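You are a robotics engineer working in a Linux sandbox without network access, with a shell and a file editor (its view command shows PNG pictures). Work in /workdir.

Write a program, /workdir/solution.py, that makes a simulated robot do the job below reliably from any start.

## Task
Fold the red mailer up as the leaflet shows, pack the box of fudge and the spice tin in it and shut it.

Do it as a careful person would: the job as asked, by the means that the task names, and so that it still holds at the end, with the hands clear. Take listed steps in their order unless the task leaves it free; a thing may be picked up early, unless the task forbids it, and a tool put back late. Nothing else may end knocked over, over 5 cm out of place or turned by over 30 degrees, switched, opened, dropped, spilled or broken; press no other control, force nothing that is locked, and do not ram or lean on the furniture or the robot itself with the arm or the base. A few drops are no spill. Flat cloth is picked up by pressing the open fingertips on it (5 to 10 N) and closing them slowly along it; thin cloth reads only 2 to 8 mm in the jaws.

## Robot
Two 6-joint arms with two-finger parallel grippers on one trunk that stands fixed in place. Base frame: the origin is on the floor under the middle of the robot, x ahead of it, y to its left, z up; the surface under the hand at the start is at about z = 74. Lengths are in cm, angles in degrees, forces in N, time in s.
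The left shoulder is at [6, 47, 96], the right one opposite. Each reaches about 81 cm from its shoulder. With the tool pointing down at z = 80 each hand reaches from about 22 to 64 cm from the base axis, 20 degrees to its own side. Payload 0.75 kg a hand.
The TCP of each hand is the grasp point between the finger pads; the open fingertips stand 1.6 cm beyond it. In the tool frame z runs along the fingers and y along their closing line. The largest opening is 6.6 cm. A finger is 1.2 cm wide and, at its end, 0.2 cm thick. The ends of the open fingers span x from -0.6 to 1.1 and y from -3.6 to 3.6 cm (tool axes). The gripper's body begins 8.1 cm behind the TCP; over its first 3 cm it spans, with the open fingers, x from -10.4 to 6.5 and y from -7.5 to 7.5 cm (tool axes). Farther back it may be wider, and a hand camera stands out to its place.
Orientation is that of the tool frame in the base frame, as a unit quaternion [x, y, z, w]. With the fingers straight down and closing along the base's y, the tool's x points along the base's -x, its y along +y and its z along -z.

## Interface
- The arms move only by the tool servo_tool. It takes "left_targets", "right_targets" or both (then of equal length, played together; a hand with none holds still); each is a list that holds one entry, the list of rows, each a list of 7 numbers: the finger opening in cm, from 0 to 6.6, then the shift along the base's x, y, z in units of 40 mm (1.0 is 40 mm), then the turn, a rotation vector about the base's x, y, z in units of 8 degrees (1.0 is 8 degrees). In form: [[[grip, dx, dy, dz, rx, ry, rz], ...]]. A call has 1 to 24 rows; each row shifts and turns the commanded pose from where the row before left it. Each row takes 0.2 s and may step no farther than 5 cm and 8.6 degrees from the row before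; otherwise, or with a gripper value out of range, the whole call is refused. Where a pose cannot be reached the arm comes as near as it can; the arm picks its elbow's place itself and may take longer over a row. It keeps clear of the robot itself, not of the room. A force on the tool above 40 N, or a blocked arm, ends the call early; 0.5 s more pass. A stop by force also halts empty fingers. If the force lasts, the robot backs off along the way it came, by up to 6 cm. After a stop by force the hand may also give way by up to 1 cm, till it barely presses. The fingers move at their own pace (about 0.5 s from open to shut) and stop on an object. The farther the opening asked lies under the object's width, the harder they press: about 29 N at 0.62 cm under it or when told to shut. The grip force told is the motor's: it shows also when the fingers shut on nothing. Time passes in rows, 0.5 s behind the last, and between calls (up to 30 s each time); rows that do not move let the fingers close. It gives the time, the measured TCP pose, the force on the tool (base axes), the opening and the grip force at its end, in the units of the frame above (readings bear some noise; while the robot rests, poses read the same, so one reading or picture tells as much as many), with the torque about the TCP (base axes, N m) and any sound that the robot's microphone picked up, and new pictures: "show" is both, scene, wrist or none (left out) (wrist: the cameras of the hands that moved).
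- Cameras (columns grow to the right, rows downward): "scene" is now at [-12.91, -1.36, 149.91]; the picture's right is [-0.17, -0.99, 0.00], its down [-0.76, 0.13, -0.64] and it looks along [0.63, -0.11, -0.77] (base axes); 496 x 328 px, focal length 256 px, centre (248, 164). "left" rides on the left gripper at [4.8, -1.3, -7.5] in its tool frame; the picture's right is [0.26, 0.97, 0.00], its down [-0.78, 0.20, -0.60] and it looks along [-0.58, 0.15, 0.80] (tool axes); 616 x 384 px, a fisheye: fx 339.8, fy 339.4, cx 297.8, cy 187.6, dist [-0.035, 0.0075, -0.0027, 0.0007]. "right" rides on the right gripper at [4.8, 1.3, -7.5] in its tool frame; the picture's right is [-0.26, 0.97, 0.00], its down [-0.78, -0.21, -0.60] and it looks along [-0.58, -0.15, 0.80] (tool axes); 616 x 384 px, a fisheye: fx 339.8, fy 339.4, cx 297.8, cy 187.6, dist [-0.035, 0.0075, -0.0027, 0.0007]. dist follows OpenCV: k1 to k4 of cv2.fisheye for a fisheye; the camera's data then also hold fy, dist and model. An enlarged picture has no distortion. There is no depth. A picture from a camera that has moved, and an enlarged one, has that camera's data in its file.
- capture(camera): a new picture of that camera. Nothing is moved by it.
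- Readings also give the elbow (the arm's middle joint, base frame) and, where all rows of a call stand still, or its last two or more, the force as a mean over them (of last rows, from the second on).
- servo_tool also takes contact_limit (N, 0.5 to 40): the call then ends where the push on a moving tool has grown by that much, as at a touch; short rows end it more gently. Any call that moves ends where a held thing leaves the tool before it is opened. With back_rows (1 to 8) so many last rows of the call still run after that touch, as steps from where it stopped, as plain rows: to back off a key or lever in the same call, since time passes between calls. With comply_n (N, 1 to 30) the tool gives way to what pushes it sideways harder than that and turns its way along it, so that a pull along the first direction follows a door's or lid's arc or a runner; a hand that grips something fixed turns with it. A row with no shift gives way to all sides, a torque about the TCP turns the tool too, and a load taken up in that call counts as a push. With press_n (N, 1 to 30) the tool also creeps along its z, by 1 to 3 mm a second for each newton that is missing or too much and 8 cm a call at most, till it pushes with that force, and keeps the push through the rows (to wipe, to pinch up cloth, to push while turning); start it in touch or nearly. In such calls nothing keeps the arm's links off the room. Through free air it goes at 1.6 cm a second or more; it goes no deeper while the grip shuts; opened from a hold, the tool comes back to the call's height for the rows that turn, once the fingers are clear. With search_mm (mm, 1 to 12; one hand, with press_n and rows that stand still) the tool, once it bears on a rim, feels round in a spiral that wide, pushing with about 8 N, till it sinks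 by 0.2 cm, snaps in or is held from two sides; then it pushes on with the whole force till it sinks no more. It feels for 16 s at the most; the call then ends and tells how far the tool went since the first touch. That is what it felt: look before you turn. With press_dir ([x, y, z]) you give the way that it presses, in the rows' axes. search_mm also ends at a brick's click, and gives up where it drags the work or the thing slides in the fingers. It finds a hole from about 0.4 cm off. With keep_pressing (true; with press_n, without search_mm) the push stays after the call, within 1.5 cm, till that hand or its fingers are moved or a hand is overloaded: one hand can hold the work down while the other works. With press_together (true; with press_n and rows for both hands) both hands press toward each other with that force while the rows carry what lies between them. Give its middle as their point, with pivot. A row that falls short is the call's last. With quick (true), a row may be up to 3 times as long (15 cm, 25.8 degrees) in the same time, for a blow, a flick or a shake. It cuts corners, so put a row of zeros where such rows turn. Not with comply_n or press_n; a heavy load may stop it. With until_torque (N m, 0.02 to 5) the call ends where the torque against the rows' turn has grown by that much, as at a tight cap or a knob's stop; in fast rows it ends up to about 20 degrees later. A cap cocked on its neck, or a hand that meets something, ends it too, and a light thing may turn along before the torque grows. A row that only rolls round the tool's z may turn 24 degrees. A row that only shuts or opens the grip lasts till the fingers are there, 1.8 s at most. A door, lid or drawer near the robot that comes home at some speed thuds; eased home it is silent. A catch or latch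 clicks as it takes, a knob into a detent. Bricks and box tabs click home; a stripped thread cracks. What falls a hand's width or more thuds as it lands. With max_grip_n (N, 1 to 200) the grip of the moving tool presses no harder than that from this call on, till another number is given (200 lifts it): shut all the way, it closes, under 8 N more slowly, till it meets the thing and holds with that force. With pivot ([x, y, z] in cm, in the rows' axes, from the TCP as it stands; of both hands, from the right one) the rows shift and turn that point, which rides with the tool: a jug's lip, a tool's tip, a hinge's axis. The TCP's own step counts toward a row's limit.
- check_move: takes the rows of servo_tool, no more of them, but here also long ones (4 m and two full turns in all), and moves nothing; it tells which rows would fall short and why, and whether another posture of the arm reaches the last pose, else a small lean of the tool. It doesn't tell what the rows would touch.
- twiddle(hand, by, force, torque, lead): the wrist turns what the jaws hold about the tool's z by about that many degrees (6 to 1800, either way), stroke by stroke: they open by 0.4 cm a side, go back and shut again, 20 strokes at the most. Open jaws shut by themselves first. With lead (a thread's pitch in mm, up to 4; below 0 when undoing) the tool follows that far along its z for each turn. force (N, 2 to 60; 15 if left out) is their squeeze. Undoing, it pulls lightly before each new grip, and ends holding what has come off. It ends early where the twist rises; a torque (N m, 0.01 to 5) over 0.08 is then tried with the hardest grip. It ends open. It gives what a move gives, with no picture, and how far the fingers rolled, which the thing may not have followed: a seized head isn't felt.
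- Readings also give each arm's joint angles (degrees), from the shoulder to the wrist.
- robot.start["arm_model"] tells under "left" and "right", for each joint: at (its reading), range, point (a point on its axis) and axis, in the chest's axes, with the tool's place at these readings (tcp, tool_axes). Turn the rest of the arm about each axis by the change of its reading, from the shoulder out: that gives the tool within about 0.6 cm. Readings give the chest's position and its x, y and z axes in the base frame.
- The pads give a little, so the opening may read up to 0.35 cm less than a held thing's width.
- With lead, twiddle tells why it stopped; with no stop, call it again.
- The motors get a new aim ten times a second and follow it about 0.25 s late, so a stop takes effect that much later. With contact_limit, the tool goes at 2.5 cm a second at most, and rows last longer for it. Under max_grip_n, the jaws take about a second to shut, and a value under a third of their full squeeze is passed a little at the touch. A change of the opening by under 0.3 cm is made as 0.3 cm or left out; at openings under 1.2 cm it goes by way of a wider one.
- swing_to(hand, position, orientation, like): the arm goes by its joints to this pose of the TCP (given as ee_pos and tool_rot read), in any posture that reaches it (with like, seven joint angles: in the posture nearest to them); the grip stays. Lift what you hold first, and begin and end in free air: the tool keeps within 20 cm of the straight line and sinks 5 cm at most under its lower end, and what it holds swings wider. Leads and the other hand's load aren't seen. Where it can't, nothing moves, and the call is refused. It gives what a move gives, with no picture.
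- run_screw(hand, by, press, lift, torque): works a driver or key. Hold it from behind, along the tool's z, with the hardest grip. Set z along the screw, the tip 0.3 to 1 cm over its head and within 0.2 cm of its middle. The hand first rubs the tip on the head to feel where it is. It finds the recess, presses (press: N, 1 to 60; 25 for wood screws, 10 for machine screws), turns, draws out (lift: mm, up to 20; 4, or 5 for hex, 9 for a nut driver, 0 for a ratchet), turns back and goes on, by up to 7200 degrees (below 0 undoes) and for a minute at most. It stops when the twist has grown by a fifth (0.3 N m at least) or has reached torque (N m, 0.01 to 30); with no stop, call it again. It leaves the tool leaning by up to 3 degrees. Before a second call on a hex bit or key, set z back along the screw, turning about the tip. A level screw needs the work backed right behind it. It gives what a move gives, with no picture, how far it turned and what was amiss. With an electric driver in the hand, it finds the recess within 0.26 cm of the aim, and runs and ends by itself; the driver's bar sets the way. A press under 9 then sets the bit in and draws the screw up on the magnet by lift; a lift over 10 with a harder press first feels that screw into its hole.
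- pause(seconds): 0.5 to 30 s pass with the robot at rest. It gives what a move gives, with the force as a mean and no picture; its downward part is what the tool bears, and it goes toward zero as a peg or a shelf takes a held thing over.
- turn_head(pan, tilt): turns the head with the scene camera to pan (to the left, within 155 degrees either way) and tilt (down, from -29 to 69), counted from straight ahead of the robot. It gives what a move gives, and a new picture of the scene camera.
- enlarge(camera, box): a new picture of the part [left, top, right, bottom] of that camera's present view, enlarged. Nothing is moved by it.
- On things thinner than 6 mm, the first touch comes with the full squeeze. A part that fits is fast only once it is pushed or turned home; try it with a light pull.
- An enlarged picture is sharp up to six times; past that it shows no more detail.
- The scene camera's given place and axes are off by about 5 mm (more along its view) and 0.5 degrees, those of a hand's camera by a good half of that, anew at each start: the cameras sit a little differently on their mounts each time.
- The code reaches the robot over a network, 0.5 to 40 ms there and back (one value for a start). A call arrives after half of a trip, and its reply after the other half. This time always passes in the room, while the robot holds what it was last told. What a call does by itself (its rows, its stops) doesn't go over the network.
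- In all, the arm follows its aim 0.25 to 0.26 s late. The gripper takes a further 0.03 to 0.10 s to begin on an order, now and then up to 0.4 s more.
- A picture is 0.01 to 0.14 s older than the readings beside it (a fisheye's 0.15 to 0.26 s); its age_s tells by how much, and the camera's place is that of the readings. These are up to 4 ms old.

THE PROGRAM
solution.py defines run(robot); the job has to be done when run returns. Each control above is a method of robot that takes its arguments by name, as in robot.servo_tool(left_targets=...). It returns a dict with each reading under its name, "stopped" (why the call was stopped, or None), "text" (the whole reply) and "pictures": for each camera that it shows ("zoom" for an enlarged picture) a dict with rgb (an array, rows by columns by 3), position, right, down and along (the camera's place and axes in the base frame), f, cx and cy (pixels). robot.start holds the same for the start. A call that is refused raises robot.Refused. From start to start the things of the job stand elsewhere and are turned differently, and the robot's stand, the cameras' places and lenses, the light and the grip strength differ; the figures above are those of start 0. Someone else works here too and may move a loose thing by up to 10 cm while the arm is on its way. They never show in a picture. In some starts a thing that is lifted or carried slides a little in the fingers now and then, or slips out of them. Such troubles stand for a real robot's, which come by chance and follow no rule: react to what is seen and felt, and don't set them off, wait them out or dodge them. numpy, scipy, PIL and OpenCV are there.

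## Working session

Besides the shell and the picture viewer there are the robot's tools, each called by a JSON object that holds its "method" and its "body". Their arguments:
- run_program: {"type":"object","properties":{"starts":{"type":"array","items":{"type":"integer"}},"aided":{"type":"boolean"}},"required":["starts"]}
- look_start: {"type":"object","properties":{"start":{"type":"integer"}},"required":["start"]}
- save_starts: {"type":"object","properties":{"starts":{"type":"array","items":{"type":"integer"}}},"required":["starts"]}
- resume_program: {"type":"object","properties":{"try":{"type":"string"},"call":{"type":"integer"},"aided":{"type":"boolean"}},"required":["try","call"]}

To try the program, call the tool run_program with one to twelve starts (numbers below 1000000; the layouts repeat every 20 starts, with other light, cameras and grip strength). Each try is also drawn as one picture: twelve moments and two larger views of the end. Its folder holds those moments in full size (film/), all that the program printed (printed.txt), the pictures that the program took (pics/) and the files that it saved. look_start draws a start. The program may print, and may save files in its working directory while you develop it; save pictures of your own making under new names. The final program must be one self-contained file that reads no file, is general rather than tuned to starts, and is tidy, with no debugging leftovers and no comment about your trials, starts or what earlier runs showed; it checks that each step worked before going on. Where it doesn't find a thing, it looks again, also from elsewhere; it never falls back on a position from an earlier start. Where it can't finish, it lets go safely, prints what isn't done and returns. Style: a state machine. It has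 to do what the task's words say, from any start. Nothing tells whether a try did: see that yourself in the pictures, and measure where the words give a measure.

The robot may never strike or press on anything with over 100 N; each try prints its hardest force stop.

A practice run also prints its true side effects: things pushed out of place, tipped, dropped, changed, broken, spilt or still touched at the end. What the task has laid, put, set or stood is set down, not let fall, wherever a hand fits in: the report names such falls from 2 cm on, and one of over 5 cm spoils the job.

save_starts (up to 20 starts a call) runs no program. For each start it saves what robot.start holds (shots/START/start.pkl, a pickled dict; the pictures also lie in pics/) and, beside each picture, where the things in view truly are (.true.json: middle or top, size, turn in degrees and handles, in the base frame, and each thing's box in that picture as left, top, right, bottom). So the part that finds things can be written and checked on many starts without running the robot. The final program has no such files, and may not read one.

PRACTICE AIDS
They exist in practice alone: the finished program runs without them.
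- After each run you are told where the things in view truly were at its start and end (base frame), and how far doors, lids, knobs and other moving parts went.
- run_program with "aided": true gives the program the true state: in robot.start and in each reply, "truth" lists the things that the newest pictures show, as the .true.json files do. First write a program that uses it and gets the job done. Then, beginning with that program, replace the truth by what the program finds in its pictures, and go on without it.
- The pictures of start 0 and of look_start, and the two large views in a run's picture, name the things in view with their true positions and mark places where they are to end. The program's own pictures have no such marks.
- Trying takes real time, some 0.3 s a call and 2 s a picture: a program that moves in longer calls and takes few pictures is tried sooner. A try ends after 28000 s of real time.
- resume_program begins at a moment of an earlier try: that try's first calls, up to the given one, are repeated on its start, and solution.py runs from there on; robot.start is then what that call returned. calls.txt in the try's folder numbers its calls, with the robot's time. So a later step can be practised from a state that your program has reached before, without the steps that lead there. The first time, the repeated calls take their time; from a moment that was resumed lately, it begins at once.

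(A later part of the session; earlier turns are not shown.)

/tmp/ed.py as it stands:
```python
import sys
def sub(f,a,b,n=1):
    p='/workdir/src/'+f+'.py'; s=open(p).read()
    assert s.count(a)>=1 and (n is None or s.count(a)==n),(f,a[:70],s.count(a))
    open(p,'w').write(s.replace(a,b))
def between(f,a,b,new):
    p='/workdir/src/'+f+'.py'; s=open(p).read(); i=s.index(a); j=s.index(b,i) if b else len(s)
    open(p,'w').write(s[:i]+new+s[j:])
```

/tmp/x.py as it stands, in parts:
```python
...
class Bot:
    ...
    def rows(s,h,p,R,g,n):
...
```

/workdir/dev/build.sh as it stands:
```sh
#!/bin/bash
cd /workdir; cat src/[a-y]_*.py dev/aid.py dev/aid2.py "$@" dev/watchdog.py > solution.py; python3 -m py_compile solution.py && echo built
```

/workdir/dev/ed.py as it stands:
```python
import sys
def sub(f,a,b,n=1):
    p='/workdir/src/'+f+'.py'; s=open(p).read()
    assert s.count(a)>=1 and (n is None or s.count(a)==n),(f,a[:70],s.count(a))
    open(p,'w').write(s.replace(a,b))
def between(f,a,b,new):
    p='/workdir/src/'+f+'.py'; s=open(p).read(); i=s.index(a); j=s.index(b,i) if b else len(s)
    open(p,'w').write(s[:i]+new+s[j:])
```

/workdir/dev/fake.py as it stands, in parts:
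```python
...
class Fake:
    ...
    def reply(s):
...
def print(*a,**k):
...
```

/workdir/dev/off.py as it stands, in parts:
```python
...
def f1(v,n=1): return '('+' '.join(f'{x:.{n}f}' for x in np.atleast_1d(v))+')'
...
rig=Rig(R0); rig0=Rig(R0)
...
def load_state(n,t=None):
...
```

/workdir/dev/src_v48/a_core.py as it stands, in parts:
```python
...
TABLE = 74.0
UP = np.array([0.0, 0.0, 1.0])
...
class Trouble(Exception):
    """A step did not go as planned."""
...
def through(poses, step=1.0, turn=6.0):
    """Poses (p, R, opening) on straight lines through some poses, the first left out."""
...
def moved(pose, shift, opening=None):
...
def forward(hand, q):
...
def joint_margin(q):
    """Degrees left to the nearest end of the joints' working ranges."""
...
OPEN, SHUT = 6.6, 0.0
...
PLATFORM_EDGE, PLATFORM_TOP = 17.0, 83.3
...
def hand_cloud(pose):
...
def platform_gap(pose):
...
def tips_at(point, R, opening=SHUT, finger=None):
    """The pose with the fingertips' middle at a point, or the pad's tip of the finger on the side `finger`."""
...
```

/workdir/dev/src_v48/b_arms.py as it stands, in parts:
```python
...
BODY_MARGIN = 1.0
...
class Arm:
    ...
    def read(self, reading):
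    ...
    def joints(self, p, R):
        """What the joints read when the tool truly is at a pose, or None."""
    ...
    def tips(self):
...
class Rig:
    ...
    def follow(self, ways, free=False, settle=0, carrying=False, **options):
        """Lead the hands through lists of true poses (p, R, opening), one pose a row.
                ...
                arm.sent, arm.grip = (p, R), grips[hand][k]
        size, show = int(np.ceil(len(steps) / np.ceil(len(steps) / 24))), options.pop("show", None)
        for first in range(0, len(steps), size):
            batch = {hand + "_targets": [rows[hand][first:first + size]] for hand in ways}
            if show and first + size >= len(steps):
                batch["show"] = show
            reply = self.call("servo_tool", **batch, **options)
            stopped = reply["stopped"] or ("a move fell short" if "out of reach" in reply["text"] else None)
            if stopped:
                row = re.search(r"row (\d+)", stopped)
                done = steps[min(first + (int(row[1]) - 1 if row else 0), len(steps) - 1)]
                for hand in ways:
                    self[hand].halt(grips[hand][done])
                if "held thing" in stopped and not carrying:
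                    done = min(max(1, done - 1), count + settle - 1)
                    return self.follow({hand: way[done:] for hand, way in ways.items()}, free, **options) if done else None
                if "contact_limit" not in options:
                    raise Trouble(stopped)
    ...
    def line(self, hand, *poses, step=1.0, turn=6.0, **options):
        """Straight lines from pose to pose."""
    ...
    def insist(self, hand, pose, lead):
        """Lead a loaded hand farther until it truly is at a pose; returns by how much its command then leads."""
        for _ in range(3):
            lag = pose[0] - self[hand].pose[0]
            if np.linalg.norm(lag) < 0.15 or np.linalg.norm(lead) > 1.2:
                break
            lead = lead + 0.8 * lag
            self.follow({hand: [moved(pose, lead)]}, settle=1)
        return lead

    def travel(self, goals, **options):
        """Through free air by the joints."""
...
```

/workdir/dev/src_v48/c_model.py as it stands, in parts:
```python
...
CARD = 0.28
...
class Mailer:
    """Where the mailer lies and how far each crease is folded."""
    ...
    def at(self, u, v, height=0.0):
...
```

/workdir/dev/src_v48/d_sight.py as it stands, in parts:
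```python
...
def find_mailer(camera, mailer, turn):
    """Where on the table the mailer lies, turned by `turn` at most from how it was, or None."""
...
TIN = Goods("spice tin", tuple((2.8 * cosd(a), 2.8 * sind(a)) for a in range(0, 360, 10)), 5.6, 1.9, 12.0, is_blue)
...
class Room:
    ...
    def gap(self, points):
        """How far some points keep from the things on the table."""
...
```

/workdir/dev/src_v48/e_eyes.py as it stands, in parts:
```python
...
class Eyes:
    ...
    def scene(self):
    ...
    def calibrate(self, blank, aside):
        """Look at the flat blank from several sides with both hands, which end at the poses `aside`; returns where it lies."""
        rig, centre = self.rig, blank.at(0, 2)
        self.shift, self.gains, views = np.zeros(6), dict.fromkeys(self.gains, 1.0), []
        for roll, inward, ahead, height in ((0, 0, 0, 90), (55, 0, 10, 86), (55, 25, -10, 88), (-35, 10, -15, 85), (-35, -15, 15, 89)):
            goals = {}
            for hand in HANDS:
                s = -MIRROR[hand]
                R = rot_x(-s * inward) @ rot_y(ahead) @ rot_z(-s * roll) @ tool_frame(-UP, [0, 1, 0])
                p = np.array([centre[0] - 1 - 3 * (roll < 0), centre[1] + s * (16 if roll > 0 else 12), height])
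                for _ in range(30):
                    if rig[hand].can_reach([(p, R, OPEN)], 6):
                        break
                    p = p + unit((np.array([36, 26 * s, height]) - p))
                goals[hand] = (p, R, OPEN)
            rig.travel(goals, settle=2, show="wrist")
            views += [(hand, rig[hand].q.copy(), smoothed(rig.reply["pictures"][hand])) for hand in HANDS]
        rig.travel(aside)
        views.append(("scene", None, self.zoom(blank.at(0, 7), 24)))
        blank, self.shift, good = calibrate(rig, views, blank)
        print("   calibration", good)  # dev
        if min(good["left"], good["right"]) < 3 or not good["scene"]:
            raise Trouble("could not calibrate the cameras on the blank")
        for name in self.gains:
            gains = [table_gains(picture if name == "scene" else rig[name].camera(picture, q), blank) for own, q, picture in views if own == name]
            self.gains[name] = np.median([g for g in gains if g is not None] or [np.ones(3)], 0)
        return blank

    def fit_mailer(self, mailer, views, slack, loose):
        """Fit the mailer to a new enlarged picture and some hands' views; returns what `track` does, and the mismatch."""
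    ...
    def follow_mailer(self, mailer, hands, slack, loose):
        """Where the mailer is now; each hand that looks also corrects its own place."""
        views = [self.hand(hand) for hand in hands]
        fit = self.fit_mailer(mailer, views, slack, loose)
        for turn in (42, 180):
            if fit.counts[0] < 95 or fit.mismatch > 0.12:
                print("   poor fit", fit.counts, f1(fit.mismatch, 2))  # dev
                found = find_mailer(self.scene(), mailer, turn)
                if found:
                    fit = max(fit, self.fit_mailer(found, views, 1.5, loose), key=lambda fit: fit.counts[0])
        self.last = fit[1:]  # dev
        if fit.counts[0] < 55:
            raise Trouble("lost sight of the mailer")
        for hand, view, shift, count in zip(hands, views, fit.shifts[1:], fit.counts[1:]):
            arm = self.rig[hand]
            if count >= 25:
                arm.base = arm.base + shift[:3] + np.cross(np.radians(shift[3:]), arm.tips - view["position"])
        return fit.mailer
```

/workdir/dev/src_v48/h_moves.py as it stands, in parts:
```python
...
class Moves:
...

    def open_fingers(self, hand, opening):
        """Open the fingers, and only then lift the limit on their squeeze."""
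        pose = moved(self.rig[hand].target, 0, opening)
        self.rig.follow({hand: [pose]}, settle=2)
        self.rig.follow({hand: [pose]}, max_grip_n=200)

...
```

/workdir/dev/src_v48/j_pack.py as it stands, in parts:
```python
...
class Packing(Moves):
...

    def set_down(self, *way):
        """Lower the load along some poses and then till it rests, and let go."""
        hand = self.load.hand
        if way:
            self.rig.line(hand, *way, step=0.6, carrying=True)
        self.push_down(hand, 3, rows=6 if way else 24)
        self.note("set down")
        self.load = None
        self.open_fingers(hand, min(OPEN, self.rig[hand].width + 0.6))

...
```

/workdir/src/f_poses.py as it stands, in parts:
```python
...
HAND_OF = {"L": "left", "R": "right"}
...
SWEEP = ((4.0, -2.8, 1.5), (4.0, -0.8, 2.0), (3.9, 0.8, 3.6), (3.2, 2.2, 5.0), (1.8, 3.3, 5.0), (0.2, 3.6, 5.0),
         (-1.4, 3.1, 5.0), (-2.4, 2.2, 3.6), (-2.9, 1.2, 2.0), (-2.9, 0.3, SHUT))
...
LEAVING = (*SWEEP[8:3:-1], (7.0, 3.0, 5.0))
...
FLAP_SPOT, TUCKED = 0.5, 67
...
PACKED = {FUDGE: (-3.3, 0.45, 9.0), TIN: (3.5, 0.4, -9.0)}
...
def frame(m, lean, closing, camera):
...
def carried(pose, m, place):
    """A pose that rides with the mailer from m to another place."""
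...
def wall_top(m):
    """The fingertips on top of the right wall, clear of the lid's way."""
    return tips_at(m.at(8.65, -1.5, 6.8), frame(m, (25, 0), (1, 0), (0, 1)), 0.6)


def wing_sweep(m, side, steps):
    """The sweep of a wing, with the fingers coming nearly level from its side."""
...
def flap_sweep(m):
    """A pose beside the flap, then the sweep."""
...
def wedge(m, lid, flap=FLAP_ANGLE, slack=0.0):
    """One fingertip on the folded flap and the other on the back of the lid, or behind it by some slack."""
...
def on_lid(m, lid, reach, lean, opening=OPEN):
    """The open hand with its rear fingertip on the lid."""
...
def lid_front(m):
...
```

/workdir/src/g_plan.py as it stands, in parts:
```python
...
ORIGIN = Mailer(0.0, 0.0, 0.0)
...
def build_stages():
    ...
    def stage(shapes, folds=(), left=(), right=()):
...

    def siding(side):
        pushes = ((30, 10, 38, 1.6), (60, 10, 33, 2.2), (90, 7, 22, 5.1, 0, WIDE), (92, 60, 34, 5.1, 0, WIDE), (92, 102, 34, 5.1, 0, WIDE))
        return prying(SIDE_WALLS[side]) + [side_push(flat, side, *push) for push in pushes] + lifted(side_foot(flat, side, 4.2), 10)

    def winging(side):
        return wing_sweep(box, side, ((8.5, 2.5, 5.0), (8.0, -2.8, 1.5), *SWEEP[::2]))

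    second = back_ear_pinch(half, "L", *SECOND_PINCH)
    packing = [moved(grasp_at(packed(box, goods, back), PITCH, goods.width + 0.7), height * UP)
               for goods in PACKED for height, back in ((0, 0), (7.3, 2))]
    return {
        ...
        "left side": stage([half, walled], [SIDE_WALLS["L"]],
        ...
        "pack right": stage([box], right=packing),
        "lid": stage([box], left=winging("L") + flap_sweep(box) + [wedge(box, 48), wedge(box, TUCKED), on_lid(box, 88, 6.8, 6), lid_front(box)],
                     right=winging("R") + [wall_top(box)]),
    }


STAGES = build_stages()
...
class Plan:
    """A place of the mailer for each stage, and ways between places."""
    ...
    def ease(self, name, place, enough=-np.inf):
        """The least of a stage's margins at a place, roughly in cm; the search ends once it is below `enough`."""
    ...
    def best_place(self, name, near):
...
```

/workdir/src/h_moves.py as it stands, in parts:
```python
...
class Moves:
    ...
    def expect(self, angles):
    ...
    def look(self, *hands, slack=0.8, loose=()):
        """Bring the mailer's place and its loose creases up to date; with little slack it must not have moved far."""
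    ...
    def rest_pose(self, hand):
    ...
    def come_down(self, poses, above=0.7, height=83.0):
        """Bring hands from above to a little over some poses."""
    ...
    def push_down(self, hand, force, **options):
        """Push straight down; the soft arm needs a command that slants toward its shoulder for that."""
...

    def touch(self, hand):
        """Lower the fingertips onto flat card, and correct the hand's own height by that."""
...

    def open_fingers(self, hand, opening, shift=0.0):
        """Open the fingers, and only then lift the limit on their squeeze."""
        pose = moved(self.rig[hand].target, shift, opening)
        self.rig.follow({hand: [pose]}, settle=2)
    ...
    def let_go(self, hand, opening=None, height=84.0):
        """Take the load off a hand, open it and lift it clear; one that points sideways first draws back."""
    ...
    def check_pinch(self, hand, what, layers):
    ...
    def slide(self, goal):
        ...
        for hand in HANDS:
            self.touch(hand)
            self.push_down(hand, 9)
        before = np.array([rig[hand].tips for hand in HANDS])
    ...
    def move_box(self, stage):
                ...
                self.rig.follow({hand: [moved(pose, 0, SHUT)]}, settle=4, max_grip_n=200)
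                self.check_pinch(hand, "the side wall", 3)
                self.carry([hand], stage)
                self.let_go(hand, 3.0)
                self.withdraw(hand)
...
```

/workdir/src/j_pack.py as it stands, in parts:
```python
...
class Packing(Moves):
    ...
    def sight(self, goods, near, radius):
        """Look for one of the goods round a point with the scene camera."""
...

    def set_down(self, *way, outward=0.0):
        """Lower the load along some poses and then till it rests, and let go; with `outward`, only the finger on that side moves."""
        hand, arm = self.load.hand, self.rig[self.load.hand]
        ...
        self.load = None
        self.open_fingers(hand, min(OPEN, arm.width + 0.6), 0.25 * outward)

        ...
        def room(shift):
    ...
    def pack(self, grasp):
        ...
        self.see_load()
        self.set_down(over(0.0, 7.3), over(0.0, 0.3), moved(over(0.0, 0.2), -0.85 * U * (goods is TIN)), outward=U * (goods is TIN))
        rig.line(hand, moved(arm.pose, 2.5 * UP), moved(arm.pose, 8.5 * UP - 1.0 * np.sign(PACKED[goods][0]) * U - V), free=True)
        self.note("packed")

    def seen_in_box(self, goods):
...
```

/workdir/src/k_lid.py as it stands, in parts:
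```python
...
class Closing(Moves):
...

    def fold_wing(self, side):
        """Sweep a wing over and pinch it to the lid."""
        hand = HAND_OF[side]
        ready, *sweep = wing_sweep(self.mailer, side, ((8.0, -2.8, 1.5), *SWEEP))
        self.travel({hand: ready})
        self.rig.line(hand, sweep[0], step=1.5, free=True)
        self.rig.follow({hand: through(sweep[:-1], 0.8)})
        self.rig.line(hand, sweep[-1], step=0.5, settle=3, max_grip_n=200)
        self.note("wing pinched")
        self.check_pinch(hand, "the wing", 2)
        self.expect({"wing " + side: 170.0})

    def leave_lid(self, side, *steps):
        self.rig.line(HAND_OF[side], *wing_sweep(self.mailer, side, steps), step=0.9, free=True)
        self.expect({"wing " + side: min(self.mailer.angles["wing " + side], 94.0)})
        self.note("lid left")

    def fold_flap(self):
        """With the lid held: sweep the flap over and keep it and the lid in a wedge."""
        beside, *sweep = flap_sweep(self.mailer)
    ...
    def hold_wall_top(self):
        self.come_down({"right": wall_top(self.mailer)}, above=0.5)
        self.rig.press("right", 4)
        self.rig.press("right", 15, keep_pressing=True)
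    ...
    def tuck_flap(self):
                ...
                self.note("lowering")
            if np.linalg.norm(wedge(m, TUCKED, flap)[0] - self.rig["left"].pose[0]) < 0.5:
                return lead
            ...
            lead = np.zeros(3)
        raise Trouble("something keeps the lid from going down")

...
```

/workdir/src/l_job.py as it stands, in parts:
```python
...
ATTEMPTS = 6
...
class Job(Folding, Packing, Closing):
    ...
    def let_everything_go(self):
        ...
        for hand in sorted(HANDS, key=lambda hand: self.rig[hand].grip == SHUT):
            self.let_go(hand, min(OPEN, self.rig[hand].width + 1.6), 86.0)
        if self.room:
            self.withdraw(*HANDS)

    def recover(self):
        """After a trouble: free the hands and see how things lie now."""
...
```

```bash
cd /workdir; cat > dev/lidease.py <<'E'
exec(open('/workdir/dev/off.py').read())
def detail(J,name,place):
    st=STAGES[name]; rows=[]
    for k,(hand,pose) in enumerate(st.poses):
        pose=carried(pose,ORIGIN,place); q=J.rig[hand].joints(*pose[:2])
        if q is None: rows.append((-9,k,hand,'noik')); continue
        jm=[joint_margin(np.where(np.arange(6)==i,q,J.rig[hand].joints(*J.rest_pose(hand)[:2]))) for i in range(6)]
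        rows+= [(joint_margin(q)/4,k,hand[0],f'j{int(np.argmin(jm))}'),(platform_gap((*forward(hand,q),pose[2]))-0.6,k,hand[0],'plat'),(J.room.gap(hand_cloud(pose)),k,hand[0],'room')]
    return ' '.join(f'{a:.1f}:{k}{h}{w}' for a,k,h,w in sorted(rows)[:5])
for n in eval(sys.argv[1]):
    J=load_state(n,100); P=Plan(J.rig,J.room); m=P.places['lid']
    print(n,f1([m.x,m.y,m.yaw]),detail(J,'lid',m),'|',' '.join(f'{P.ease(s,P.places[s]):.1f}' for s in STAGES))
E
python3 dev/lidease.py "[100,102,104,105,106,107,110,111,112,114,117]"; grep -n "def joint_margin" -A6 src/a_core.py; grep -n "LIMITS\|RANGE" src/a_core.py | head
```

```text
100 (33.5 0.0 -90.0) 2.0:26rj5 2.7:16lj5 3.1:15lj5 4.3:19rj5 4.6:16lplat | 2.0 2.0 2.0 2.0 2.0 2.0 2.0 2.0 2.0
102 (36.5 0.0 -90.0) 2.2:16lj5 2.4:15lj5 2.5:8lj2 2.5:26rj5 5.1:9lj1 | 2.0 2.0 2.0 2.0 2.0 2.0 2.0 2.0 2.0
104 (34.5 2.0 -90.0) 2.9:26rj5 3.7:16lj5 4.0:15lj5 4.5:0lj5 4.9:4lj5 | 2.0 1.8 1.7 2.0 2.0 2.0 2.0 2.0 2.0
105 (35.0 0.0 -90.0) 2.0:26rj5 3.4:16lj5 3.7:15lj5 4.8:26rplat 4.9:8lj2 | 2.0 1.5 1.5 2.0 2.0 2.0 2.0 2.0 2.0
106 (35.0 0.0 -90.0) 2.5:26rj5 2.7:16lj5 3.0:15lj5 4.4:26rplat 4.9:8lj1 | 2.0 0.5 0.4 1.1 1.6 2.0 2.0 2.0 2.0
107 (34.5 2.0 -90.0) 2.5:26rj5 3.4:16lj5 3.7:15lj5 4.8:19rj5 4.9:0lj5 | 2.0 2.0 2.0 2.0 2.0 2.0 2.0 2.0 2.0
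110 (34.5 2.0 -90.0) 3.4:16lj5 3.4:26rj5 3.7:15lj5 5.0:0lj5 5.4:4lj5 | 2.0 1.9 1.9 2.0 2.0 2.0 2.0 2.0 2.0
111 (36.5 0.0 -90.0) 2.1:8lj2 2.2:26rj5 3.0:1lroom 3.3:20rroom 3.7:16lj5 | 2.0 2.0 2.0 2.0 1.0 2.0 2.0 2.0 2.0
112 (35.0 0.0 -90.0) 2.8:16lj5 2.9:26rj5 3.1:15lj5 3.9:21rroom 4.0:20rroom | 2.0 2.0 2.0 2.0 2.0 2.0 2.0 2.0 2.0
114 (35.0 2.0 -90.0) 2.8:26rj5 4.2:16lj5 4.5:15lj5 4.8:0lj5 5.0:26rplat | 2.0 1.1 0.9 1.7 1.6 2.0 2.0 2.0 2.0
117 (36.0 0.0 -90.0) 2.8:26rj5 3.1:8lj2 3.6:16lj5 3.8:15lj5 5.1:26rplat | 2.0 2.0 2.0 2.0 2.0 2.0 2.0 2.0 2.0
154:def joint_margin(q):
155-    """Degrees left to the nearest end of the joints' working ranges."""
156-    return -99.0 if q is None else float(min((q - JOINT_RANGE[:, 0]).min(), (JOINT_RANGE[:, 1] - q).min()))
157-
158-
159-# --------------------------------------------------------------------------
160-# The shape of a hand, for keeping clear
115:JOINT_RANGE = np.array([[-170, 170], [-100, 66], [16, 172], [-168, 168], [9, 121], [-168, 168]], float)
156:    return -99.0 if q is None else float(min((q - JOINT_RANGE[:, 0]).min(), (JOINT_RANGE[:, 1] - q).min()))
```

```bash
cd /workdir; cat > dev/lidmap.py <<'E'
exec(open('/workdir/dev/off.py').read())
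J=load_state(int(sys.argv[1]),100); P=Plan.__new__(Plan); P.rig,P.room=J.rig,J.room
EASY=9
for yaw in (-100,-95,-90,-85):
    print('yaw',yaw,' x= '+' '.join(f'{x:4.0f}' for x in np.arange(31,39,1.0)))
    for y in (-2,0,2,4,6,8,10):
        print(f'   y {y:3d}   ',' '.join(f'{P.ease("lid",Mailer(x,y,yaw)):4.1f}' for x in np.arange(31,39,1.0)))
E
python3 dev/lidmap.py 105
```

```text
yaw -100  x=   31   32   33   34   35   36   37   38
   y  -2     1.1 -9.0 -9.0 -9.0 -9.0 -9.0 -9.0 -9.0
   y   0     1.2  1.6  1.9  1.3 -9.0 -9.0 -9.0 -9.0
   y   2     1.3  1.7  2.0  2.3  2.7  1.7 -9.0 -9.0
   y   4     1.4  1.8  2.1  2.4  2.8  3.1  3.5  1.5
   y   6     1.5  1.9  2.2  2.6  2.9  3.3  3.3  2.9
   y   8     1.7  2.0  2.3  2.7  3.0  2.9  1.4  0.8
   y  10     1.8  2.1  2.5  2.8  3.2  2.4  1.2  0.3
yaw -95  x=   31   32   33   34   35   36   37   38
   y  -2     2.4  2.7  1.7 -9.0 -9.0 -9.0 -9.0 -9.0
   y   0     2.5  2.8  3.2  3.5  2.4 -9.0 -9.0 -9.0
   y   2     2.6  3.0  3.3  3.7  4.0  4.4  2.5 -9.0
   y   4     2.8  3.1  3.5  3.8  4.2  4.5  4.8  4.4
   y   6     2.9  3.3  3.6  3.8  4.0  4.1  4.0  3.0
   y   8     3.1  3.2  3.3  3.4  3.5  3.7  3.5  2.6
   y  10     2.6  2.7  2.8  3.0  3.1  3.3  3.4  2.4
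yaw -90  x=   31   32   33   34   35   36   37   38
   y  -2     1.4  1.3  1.2  1.1 -9.0 -9.0 -9.0 -9.0
   y   0     1.5  2.0  2.2  2.1  2.0  1.9 -0.2 -9.0
   y   2     1.7  2.2  2.8  3.1  3.0  2.8  2.7  2.6
   y   4     1.9  2.5  3.1  3.6  3.9  3.8  3.6  3.5
   y   6     2.2  2.8  3.4  4.0  4.1  4.3  4.4  4.4
   y   8     2.6  3.3  3.4  3.5  3.7  3.8  3.9  4.1
   y  10     2.8  2.9  3.0  3.1  3.2  3.3  3.5  3.6
yaw -85  x=   31   32   33   34   35   36   37   38
   y  -2    -0.6 -0.2 -0.3 -0.4 -0.5 -0.5 -9.0 -9.0
   y   0    -0.6 -0.1  0.4  0.5  0.5  0.4  0.3  0.3
   y   2    -0.5  0.0  0.5  1.0  1.4  1.3  1.2  1.1
   y   4    -0.4  0.2  0.7  1.2  1.8  2.1  2.1  2.0
   y   6    -0.2  0.4  1.0  1.5  2.1  2.6  2.9  2.8
   y   8     0.0  0.7  1.3  1.9  2.5  3.0  3.6  3.6
   y  10     0.3  1.0  1.7  2.3  3.0  3.5  3.6  3.8
```

```bash
cd /workdir; cp -r src dev/src_v50; grep -n "SWEEP\|LEAVING\|wing_sweep\|BODY_MARGIN" src/*.py | cut -c1-170; sed -n 1,58p src/b_arms.py | grep -n "self\.\(base\|lag\|offset\|grip\)" | head; for s in 107 111 105; do grep "MARK pack_goods" runs/050_start$s/log.txt; done
```

```text
src/b_arms.py:8:BODY_MARGIN = 1.0
src/b_arms.py:97:            if joint_margin(q) < margin or platform_gap((*forward(self.hand, q), opening)) < BODY_MARGIN:
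src/f_poses.py:24:SWEEP = ((4.0, -2.8, 1.5), (4.0, -0.8, 2.0), (3.9, 0.8, 3.6), (3.2, 2.2, 5.0), (1.8, 3.3, 5.0), (0.2, 3.6, 5.0),
src/f_poses.py:26:EAR_SWEEP = ((4.0, -2.1, SHUT), (4.0, -0.4, 1.2), (3.9, 0.8, 2.2), (3.2, 2.2, 3.6), (1.8, 3.3, 4.7), (0.2, 3.6, 5.0),
src/f_poses.py:28:LEAVING = (*SWEEP[8:3:-1], (7.0, 3.0, 5.0))
src/f_poses.py:29:FLAP_SWEEP = ((4.8, -2.8, 1.5), (4.8, -0.8, 2.0), (4.8, 1.4, 4.0), (4.5, 3.3, 6.0), (3.4, 4.7, OPEN), (1.8, 5.1, OPEN), (0.0, 4.8, 6.2))
src/f_poses.py:83:def ear_sweep(m, side, steps=EAR_SWEEP):
src/f_poses.py:157:def wing_sweep(m, side, steps):
src/f_poses.py:173:    sweep = sweep_round(R @ [FLAP_SPOT, 22.38, 0] + t, R[:, 1], R[:, 2], lid_frame(m, 0), FLAP_SWEEP)
src/g_plan.py:55:        return wing_sweep(box, side, ((8.5, 2.5, 5.0), (8.0, -2.8, 1.5), *SWEEP[::2]))
src/k_lid.py:12:        ready, near, *hold = wing_sweep(self.mailer, side, ((8.5, 2.5, 5.0), (-2.8, 2.5, 5.0), (-2.8, 0.8, 1.6), (-2.8, 0.0, SHUT)))
src/k_lid.py:22:        ready, *sweep = wing_sweep(self.mailer, side, ((8.0, -2.8, 1.5), *SWEEP))
src/k_lid.py:32:        self.rig.line(HAND_OF[side], *wing_sweep(self.mailer, side, steps), step=0.9, free=True)
src/l_job.py:195:            self.leave_lid("L", *LEAVING)
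src/l_job.py:198:        self.leave_lid("R", *LEAVING)
24:        self.zero, self.base, self.tool, self.mount = np.zeros(6), np.zeros(3), np.zeros(3), np.zeros(6)
25:        self.lag = np.zeros(6)
29:        self.grip = min(OPEN, self.width)
44:        return p + self.base + R @ self.tool, R
48:        q = inverse(self.hand, p - self.base - R @ self.tool, R)
58:        return *self.place(self.q), self.grip
#### MARK pack_goods t 927.9 call 562 wall 2594 cpu 19 (35.8 5.6 -82.6)
#### MARK pack_goods t 824.2 call 506 wall 2412 cpu 18 (41.2 1.0 -89.9)
#### MARK pack_goods t 871.0 call 541 wall 2471 cpu 20 (35.7 5.4 -80.7)
```

```bash
cd /workdir; python3 - <<'E'
exec(open('/workdir/dev/ed.py').read())
# 1 calibration poses and body margin
sub('e_eyes','p = np.array([centre[0] - 1 - 3 * (roll < 0), centre[1]','p = np.array([max(centre[0] - 1 - 3 * (roll < 0), PLATFORM_EDGE + 8), centre[1]')
sub('b_arms','opening)) < BODY_MARGIN:','opening)) < self.body_margin:')
sub('b_arms','''            if stopped:
                row = re''','''            if "the robot's body" in reply["text"]:
                for hand in ways:
                    self[hand].body_margin += 0.6
            if stopped:
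                row = re''')
# 2 touch
between('h_moves','    def touch(self, hand):','    def open_fingers','''    def touch(self, hand, wedged=False):
        """Lower the fingertips onto flat card, and correct the hand's own height by that; wedged fingers may stop short."""
        arm = self.rig[hand]
        for _ in range(3):
            self.push_down(hand, 4)
            R = arm.pose[1]
            error = TABLE + CARD - (arm.tips[2] - 0.5 * abs(R[2, 0]) - (arm.width / 2 + 0.1) * abs(R[2, 1]))
            print("   touch", hand, f1(error, 2))  # dev
            if error > -0.9 - wedged:
                arm.base[2] += np.clip(error, -0.5 if wedged else -0.9, 0.8)
                return
        raise Trouble(f"something is in the way of the {hand} fingertips")

''')
sub('i_fold','''        self.touch(hand)
        for opening''','''        self.touch(hand, wedged=True)
        for opening''')
# 3 move_box
sub('h_moves','''                self.check_pinch(hand, "the side wall", 3)
''','''                self.check_pinch(hand, "the side wall", 3)
                self.look(slack=1.2)
''')
# 4 drift
sub('g_plan','''        return wing_sweep(box, side, ((8.5, 2.5, 5.0), (8.0, -2.8, 1.5), *SWEEP[::2]))
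''','''        return wing_sweep(box, side, ((8.5, 2.5, 5.0), (8.0, -2.8, 1.5), *WING_SWEEP[::2]))

    def shutting(m):
        return flap_sweep(m) + [wedge(m, 48), wedge(m, TUCKED), on_lid(m, 88, 6.8, 6), lid_front(m)]
''')
sub('g_plan','''    second = back''','''    drifted = Mailer(1.0, 1.2, -5.0, box.angles)
    second = back''')
between('g_plan','        "lid": stage','    }\n','''        "lid": stage([box], left=winging("L") + shutting(box) + shutting(drifted), right=winging("R") + [wall_top(box), wall_top(drifted)]),
''')
# 5 wing sweep
between('f_poses','SWEEP = ((4.0, -2.8','EAR_SWEEP =','''WING_SWEEP = ((4.5, -2.8, 1.5), (4.5, -0.8, 2.0), (4.4, 1.0, 3.6), (3.8, 2.5, 5.4), (2.5, 3.7, 6.2), (0.8, 4.2, 6.2),
              (-1.0, 3.6, 5.6), (-2.4, 2.3, 3.8), (-2.9, 1.2, 2.0), (-2.9, 0.3, SHUT))
WING_LEAVING = ((-2.9, 1.2, 2.0), (-2.4, 2.2, 3.6), (-1.4, 3.1, 5.0), (0.2, 3.6, 5.0), (1.8, 3.3, 5.0), (7.0, 3.0, 5.0))
''')
sub('f_poses','LEAVING = (*SWEEP[8:3:-1], (7.0, 3.0, 5.0))\n','')
sub('l_job','*LEAVING','*WING_LEAVING',2)
between('k_lid','    def fold_wing','    def leave_lid','''    def fold_wing(self, side):
        """Sweep a wing over and pinch it to the lid; the box turns under the push, so the finger follows it by sight."""
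        hand, name = HAND_OF[side], "wing " + side
        ready, behind = wing_sweep(self.mailer, side, ((8.0, -2.8, 1.5), WING_SWEEP[0]))
        self.travel({hand: ready})
        self.rig.line(hand, behind, step=1.5, free=True)
        for steps in (WING_SWEEP[1:4], WING_SWEEP[3:5], WING_SWEEP[4:6]):
            self.rig.line(hand, *wing_sweep(self.mailer, side, steps), step=0.8, settle=1)
            self.expect({name: max(self.mailer.angles[name], np.degrees(np.arctan2(*steps[-1][1::-1])))})
            self.note("sweeping")
            self.look(slack=1.2, loose={"lid": 3})
        *rest, pinch = wing_sweep(self.mailer, side, WING_SWEEP[5:])
        self.rig.line(hand, *rest, step=0.8)
        self.rig.line(hand, pinch, step=0.5, settle=3, max_grip_n=200)
        self.note("wing pinched")
        self.check_pinch(hand, "the wing", 2)
        self.expect({name: 170.0})

''')
# 6 wall top
sub('f_poses','tips_at(m.at(8.65, -1.5, 6.8), frame(m, (25, 0), (1, 0), (0, 1)), 0.6)','tips_at(m.at(8.65, -2.0, 6.8), frame(m, (33, 0), (1, 0), (0, 1)), 0.5)')
sub('k_lid','''        self.come_down({"right": wall_top(self.mailer)}, above=0.5)
''','''        self.come_down({"right": wall_top(self.mailer)}, above=1.5)
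        self.look("right")
        self.rig.line("right", moved(wall_top(self.mailer), 0.5 * UP), step=0.5, free=True)
''')
# 7 tuck
between('b_arms','        for _ in range(3):\n            lag = pose[0]','        return lead\n','''        for _ in range(3):
            lag = pose[0] - self[hand].pose[0]
            if np.linalg.norm(lag) < 0.15:
                break
            lead = lead + 0.8 * lag
            lead = lead * min(1.0, 1.3 / np.linalg.norm(lead))
            self.follow({hand: [moved(pose, lead)]}, settle=1)
''')
sub('k_lid','''            if np.linalg.norm(wedge(m, TUCKED, flap)[0] - self.rig["left"].pose[0]) < 0.5:''','''            if self.rig["left"].pose[0][2] < wedge(m, TUCKED, flap)[0][2] + 0.9:''')
sub('k_lid','''        raise Trouble("something keeps''','''        self.rig.follow({"left": [wedge(m, angle) for angle in range(36, -25, -4)]})
        self.expect({"lid": 3.0, "flap": 65.0})
        raise Trouble("something keeps''')
# 8 tin
sub('j_pack','''        self.set_down(over(0.0, 7.3), over(0.0, 0.3), moved(over(0.0, 0.2), -0.85 * U * (goods is TIN)), outward=U * (goods is TIN))
        rig.line(hand, moved(arm.pose, 2.5 * UP), moved(arm.pose, 8.5 * UP - 1.0 * np.sign(PACKED[goods][0]) * U - V), free=True)
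        self.note("packed")
''','''        self.set_down(over(0.0, 7.3), over(0.0, 0.3))
        rig.line(hand, moved(arm.pose, -2.8 * arm.pose[1][:, 2]), free=True)
        self.note("let go")
        if goods is TIN:
            self.push_along(hand, -1.5 * U)
        rig.line(hand, moved(arm.pose, 1.5 * UP), moved(over(1.0, 8.3, 0.7 * PACKED[goods][0]), 0, arm.grip), free=True)
        self.note("packed")

    def push_along(self, hand, step):
        """From just over the packed tin: draw it up to the fudge with shut fingertips, out of the way of the lid's wing."""
        rig, arm = self.rig, self.rig[hand]
        over = tips_at(self.mailer.at(*PACKED[TIN][:2], CARD + TIN.height + 0.7), arm.pose[1])
        rig.line(hand, over, settle=3, free=True)
        self.push_down(hand, 3)
        self.note("on tin")
        rig.follow({hand: through([arm.pose, moved(arm.pose, step)], 0.3)}, settle=2, press_n=6, press_dir=[0.0, 0.0, -1.0])
        self.note("tin drawn")
''')
sub('j_pack','''    def set_down(self, *way, outward=0.0):
        """Lower the load along some poses and then till it rests, and let go; with `outward`, only the finger on that side moves."""''','''    def set_down(self, *way):
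        """Lower the load along some poses and then till it rests, and let go."""''')
sub('j_pack','arm.width + 0.6), 0.25 * outward)','arm.width + 0.6))')
sub('h_moves','def open_fingers(self, hand, opening, shift=0.0):','def open_fingers(self, hand, opening):')
sub('h_moves','pose = moved(self.rig[hand].target, shift, opening)','pose = moved(self.rig[hand].target, 0, opening)')
# 9
between('e_eyes','        for turn in (42, 180):','        self.last =','''        if fit.counts[0] < 95 or fit.mismatch > 0.12:
            print("   poor fit", fit.counts, f1(fit.mismatch, 2))  # dev
            found = find_mailer(self.scene(), mailer, 42)
            if found:
                fit = max(fit, self.fit_mailer(found, views, 1.5, loose), key=lambda fit: fit.counts[0])
''')
# 10
sub('l_job','''            self.let_go(hand, min(OPEN, self.rig[hand].width + 1.6), 86.0)
''','''            try:
                self.let_go(hand, min(OPEN, self.rig[hand].width + 1.6), 86.0)
            except Trouble:
                self.let_go(hand, OPEN, 86.0)
''')
E
sed -n 8,31p src/b_arms.py; grep -n "def tips_at" -A8 src/a_core.py
```

```text
BODY_MARGIN = 1.0


def sag(hand, q):
    """How far gravity draws each joint from its aim."""
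    _, R, axes, points = arm_chain(hand, q)
    lever = np.cross(-UP, axes)
    upper, fore, tool = lever @ (points[2] - points[1]) / 30, lever @ (points[3] - points[2]) / 30, lever @ R[:, 2]
    return np.array([0, 0.67 * upper[1] + 0.98 * fore[1], 0.35 * fore[2], 0.43 * tool[3], 0.47 * tool[4], 0])


class Arm:
    """One arm: what it was told, where it is, and what its readings are off by."""

    def __init__(self, hand, reading):
        self.hand = hand
        self.zero, self.base, self.tool, self.mount = np.zeros(6), np.zeros(3), np.zeros(3), np.zeros(6)
        self.lag = np.zeros(6)
        self.sent = (np.array(reading[hand + "_ee_pos"]), Rotation.from_quat(reading[hand + "_tool_rot"]).as_matrix())
        self.time = reading["t"]
        self.read(reading)
        self.grip = min(OPEN, self.width)
        self.goal = self.q.copy()
        self.learn()
215:def tips_at(point, R, opening=SHUT, finger=None):
216-    """The pose with the fingertips' middle at a point, or the pad's tip of the finger on the side `finger`."""
217-    tip = TIP if finger is None else TIP + [0, np.sign(R[:, 1] @ finger) * opening / 2, 0]
218-    return point - R @ tip, R, opening
219-
```

```bash
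cd /workdir; python3 - <<'E'
exec(open('/workdir/dev/ed.py').read())
sub('j_pack','''        rig.line(hand, moved(arm.pose, 1.5 * UP), moved(over(1.0, 8.3, 0.7 * PACKED[goods][0]), 0, arm.grip), free=True)
''','''        rig.line(hand, moved(arm.pose, 1.5 * UP), moved(arm.pose, 6.0 * UP - 0.5 * V), free=True)
''')
sub('j_pack','self.push_along(hand, -1.5 * U)','self.draw_tin(hand, -1.5 * U)')
sub('j_pack','def push_along(','def draw_tin(')
sub('b_arms','''BODY_MARGIN = 1.0
''','')
sub('b_arms','''    """One arm: what it was told, where it is, and what its readings are off by."""
''','''    """One arm: what it was told, where it is, and what its readings are off by."""

    body_margin = 1.0
''')
E
sed -n 1,10p src/b_arms.py; python3 dev/lidease.py "[100,102,105,111,112,117]"; dev/fk.sh "[0,1,5]" "[11,7,14]" | grep -v -e "carry rows" -e shift | cut -c1-150
```

```text
# --------------------------------------------------------------------------
# Moving the soft arms precisely
# --------------------------------------------------------------------------
STICTION = np.array([0.15, 0.96, 0.40, 0.22, 0.27, 0.21])
CREEP = np.array([0.1, 0.04, 0.14, 0.25, 0.4, 0.5])
ROW_SHIFT, ROW_TURN = 4.9, 8.4


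def sag(hand, q):
100 (36.0 6.0 -100.0) 2.0:39rj4 2.6:20lj2 2.8:38rj4 3.0:31rj5 3.7:35rj5 | 2.0 2.0 2.0 2.0 2.0 2.0 2.0 2.0 2.0
102 (36.0 6.0 -95.0) 2.2:38rj5 2.6:39rj4 4.0:38rplat 4.0:39rplat 4.3:16lj4 | 2.0 2.0 2.0 2.0 2.0 2.0 2.0 2.0 2.0
105 (36.5 8.0 -95.0) 2.8:38rj5 3.3:39rj4 3.8:16lj4 3.9:38rplat 3.9:39rplat | 2.0 1.5 1.5 2.0 2.0 2.0 2.0 2.0 2.0
111 (32.5 6.0 -95.0) 2.0:38rj5 2.5:39rj4 3.5:1lroom 3.7:31rj5 3.8:16lj4 | 2.0 2.0 2.0 2.0 1.0 2.0 2.0 2.0 2.0
112 (34.0 6.0 -95.0) 2.4:38rj5 2.5:1lroom 2.8:39rj4 4.1:16lj4 4.5:28lj4 | 2.0 2.0 2.0 2.0 2.0 2.0 2.0 2.0 2.0
117 (36.5 6.0 -95.0) 2.5:38rj5 3.7:39rj4 4.0:16lj4 4.1:39rplat 4.1:38rplat | 2.0 2.0 2.0 2.0 2.0 2.0 2.0 2.0 2.0
== layout 0 (36.5 13.0 -60.0)
   on table t 20 gap 9 plat 9 room -0.9 joint 9  (36.5 13.0 -61.0)
The mailer is folded, packed and shut.
   t 825 calls 365 pics 60 slides 1 cpu 14
== layout 1 (23.5 22.0 -88.0)
   on table t 21 gap 9 plat 9 room -1.8 joint 8  (23.5 22.0 -88.0)
The mailer is folded, packed and shut.
   t 909 calls 414 pics 62 slides 2 cpu 18
== layout 5 (29.0 9.0 -55.0)
   on table t 21 gap 9 plat 9 room -1.1 joint 6  (29.0 9.0 -55.0)
The mailer is folded, packed and shut.
   t 887 calls 402 pics 60 slides 1 cpu 16
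== layout 11 (42.0 8.5 -170.0)
   on table t 18 gap 9 plat 9 room -1.2 joint 17  (42.0 8.5 -170.0)
The mailer is folded, packed and shut.
   t 903 calls 397 pics 62 slides 2 cpu 21
== layout 7 (36.0 18.0 -80.0)
   on table t 20 gap 9 plat 8.3 room -0.5 joint 27  (36.0 18.0 -80.0)
   drawn right (60.3 -8.1 75.0) (55.3 -8.1 75.0)
The mailer is folded, packed and shut.
   t 912 calls 412 pics 60 slides 1 cpu 17
== layout 14 (24.0 4.5 -88.0)
   on table t 17 gap 9 plat 9 room -0.1 joint 17  (24.0 4.5 -88.0)
The mailer is folded, packed and shut.
   t 885 calls 394 pics 62 slides 2 cpu 19
```

```bash
cd /workdir; cat > dev/e2.py <<'E'
WALL=9000; ATTEMPTS=3
PICTURES=('wall top held','on tin')
def on_resume(J):
    J.plan.places['lid']=J.plan.best_place('lid',J.plan.places['pack right'])
E
dev/build.sh dev/e2.py
```

```text
built
```

{"method": "resume_program", "body": {"try": "050_start107", "call": 562, "aided": true}}

```text
start 107: the program ran to its end; ended at 1246 s after 170 calls; force stops 0; side effects: none; picture: runs/051_start107/film.png
truly, at the start (base frame, cm): red mailer middle [35.7, 18.1, 74.1], turned -80.0 degrees; box of fudge middle [60.3, -8.1, 74.9], turned -101.0 degrees; red mailer inside top [36.1, 18.2, 74.3], turned -80.0 degrees; spice tin middle [40.7, -13.2, 74.9], turned -173.0 degrees; red mailer left outer wall middle [33.6, 30.0, 74.1], turned to -0.0 degrees (shut 90.0, open 0.0); red mailer left back ear middle [42.2, 30.3, 74.1], turned to 0.0 degrees (shut 90.0, open 0.0); red mailer back wall middle [44.3, 19.6, 74.1], turned to -0.0 degrees (shut 90.0, open 0.0); red mailer left wall top middle [33.0, 33.6, 74.1], turned to 0.0 degrees (shut 90.0, open 0.0); red mailer left front ear middle [25.5, 27.3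, 74.1], turned to -0.0 degrees (shut 90.0, open 0.0); red mailer left inner wall middle [32.4, 37.0, 74.1], turned to 0.0 degrees (shut 90.0, open 0.0); red mailer front wall middle [27.2, 16.6, 74.1], turned to 0.0 degrees (shut 90.0, open 0.0); red mailer left lid wing middle [50.9, 31.0, 74.1], turned to 0.0 degrees (shut 90.0, open 0.0); red mailer lid middle [52.6, 21.1, 74.1], turned to -0.0 degrees (shut 90.0, open 0.0); red mailer right back ear middle [46.0, 8.9, 74.1], turned to 0.0 degrees (shut 90.0, open 0.0); red mailer right outer wall middle [37.8, 6.2, 74.1], turned to -0.0 degrees (shut 90.0, open 0.0); red mailer right front ear middle [29.2, 5.9, 74.1], turned to -0.0 degrees (shut 90.0, open 0.0)
truly, at the end (base frame, cm): red mailer middle [34.6, 7.6, 74.1], turned -105.0 degrees; box of fudge middle [35.9, 11.3, 75.2], turned -15.0 degrees; red mailer left wall top middle [36.8, 15.8, 80.7], turned to 81.2 degrees (shut 90.0, open 0.0); red mailer left outer wall middle [36.9, 16.1, 77.4], turned to 89.6 degrees (shut 90.0, open 0.0); red mailer left inner wall middle [36.7, 15.5, 77.6], turned to 98.1 degrees (shut 90.0, open 0.0); red mailer left lid wing middle [36.7, 14.9, 78.0], turned to 91.1 degrees (shut 90.0, open 0.0); red mailer right wall top middle [32.4, -0.7, 80.7], turned to 80.8 degrees (shut 90.0, open 0.0); red mailer right outer wall middle [32.4, -1.0, 77.4], turned to 89.6 degrees (shut 90.0, open 0.0); red mailer right back ear middle [35.3, -1.4, 77.2], turned to 89.5 degrees (shut 90.0, open 0.0); red mailer right inner wall middle [32.5, -0.3, 77.6], turned to 98.5 degrees (shut 90.0, open 0.0); red mailer right lid wing middle [32.9, 0.6, 78.1], turned to 103.3 degrees (shut 90.0, open 0.0); red mailer right front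 ear middle [29.5, 0.1, 77.3], turned to 89.5 degrees (shut 90.0, open 0.0); red mailer lid middle [34.7, 7.6, 80.4], turned to 91.5 degrees (shut 90.0, open 0.0); red mailer front wall middle [29.4, 9.0, 77.4], turned to 89.3 degrees (shut 90.0, open 0.0); red mailer tuck flap middle [29.7, 8.9, 77.3], turned to 88.1 degrees (shut 90.0, open 0.0); red mailer back wall middle [39.8, 6.2, 77.4], turned to 91.1 degrees (shut 90.0, open 0.0)
truly, parts that move: red mailer left outer wall turns from 90 (shut) to 0 (open) degrees: -0 at the start, -0.1 to 90.6 on the way, 89.6 at the end; red mailer left back ear turns from 90 (shut) to 0 (open) degrees: 0 at the start, 0 to 167.8 on the way, 89.5 at the end; red mailer back wall turns from 90 (shut) to 0 (open) degrees: -0 at the start, -0 to 91.2 on the way, 91.1 at the end; red mailer left wall top turns from 90 (shut) to 0 (open) degrees: 0 at the start, -0.6 to 99.1 on the way, 81.2 at the end; red mailer left front ear turns from 90 (shut) to 0 (open) degrees: -0 at the start, -20.9 to 172 on the way, 89.5 at the end; red mailer left inner wall turns from 90 (shut) to 0 (open) degrees: 0 at the start, -0.6 to 109.8 on the way, 98.1 at the end; red mailer front wall turns from 90 (shut) to 0 (open) degrees: 0 at the start, 0 to 144 on the way, 89.3 at the end; red mailer left lid wing turns from 90 (shut) to 0 (open) degrees: 0 at the start, -0.1 to 172 on the way, 91.1 at the end
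```

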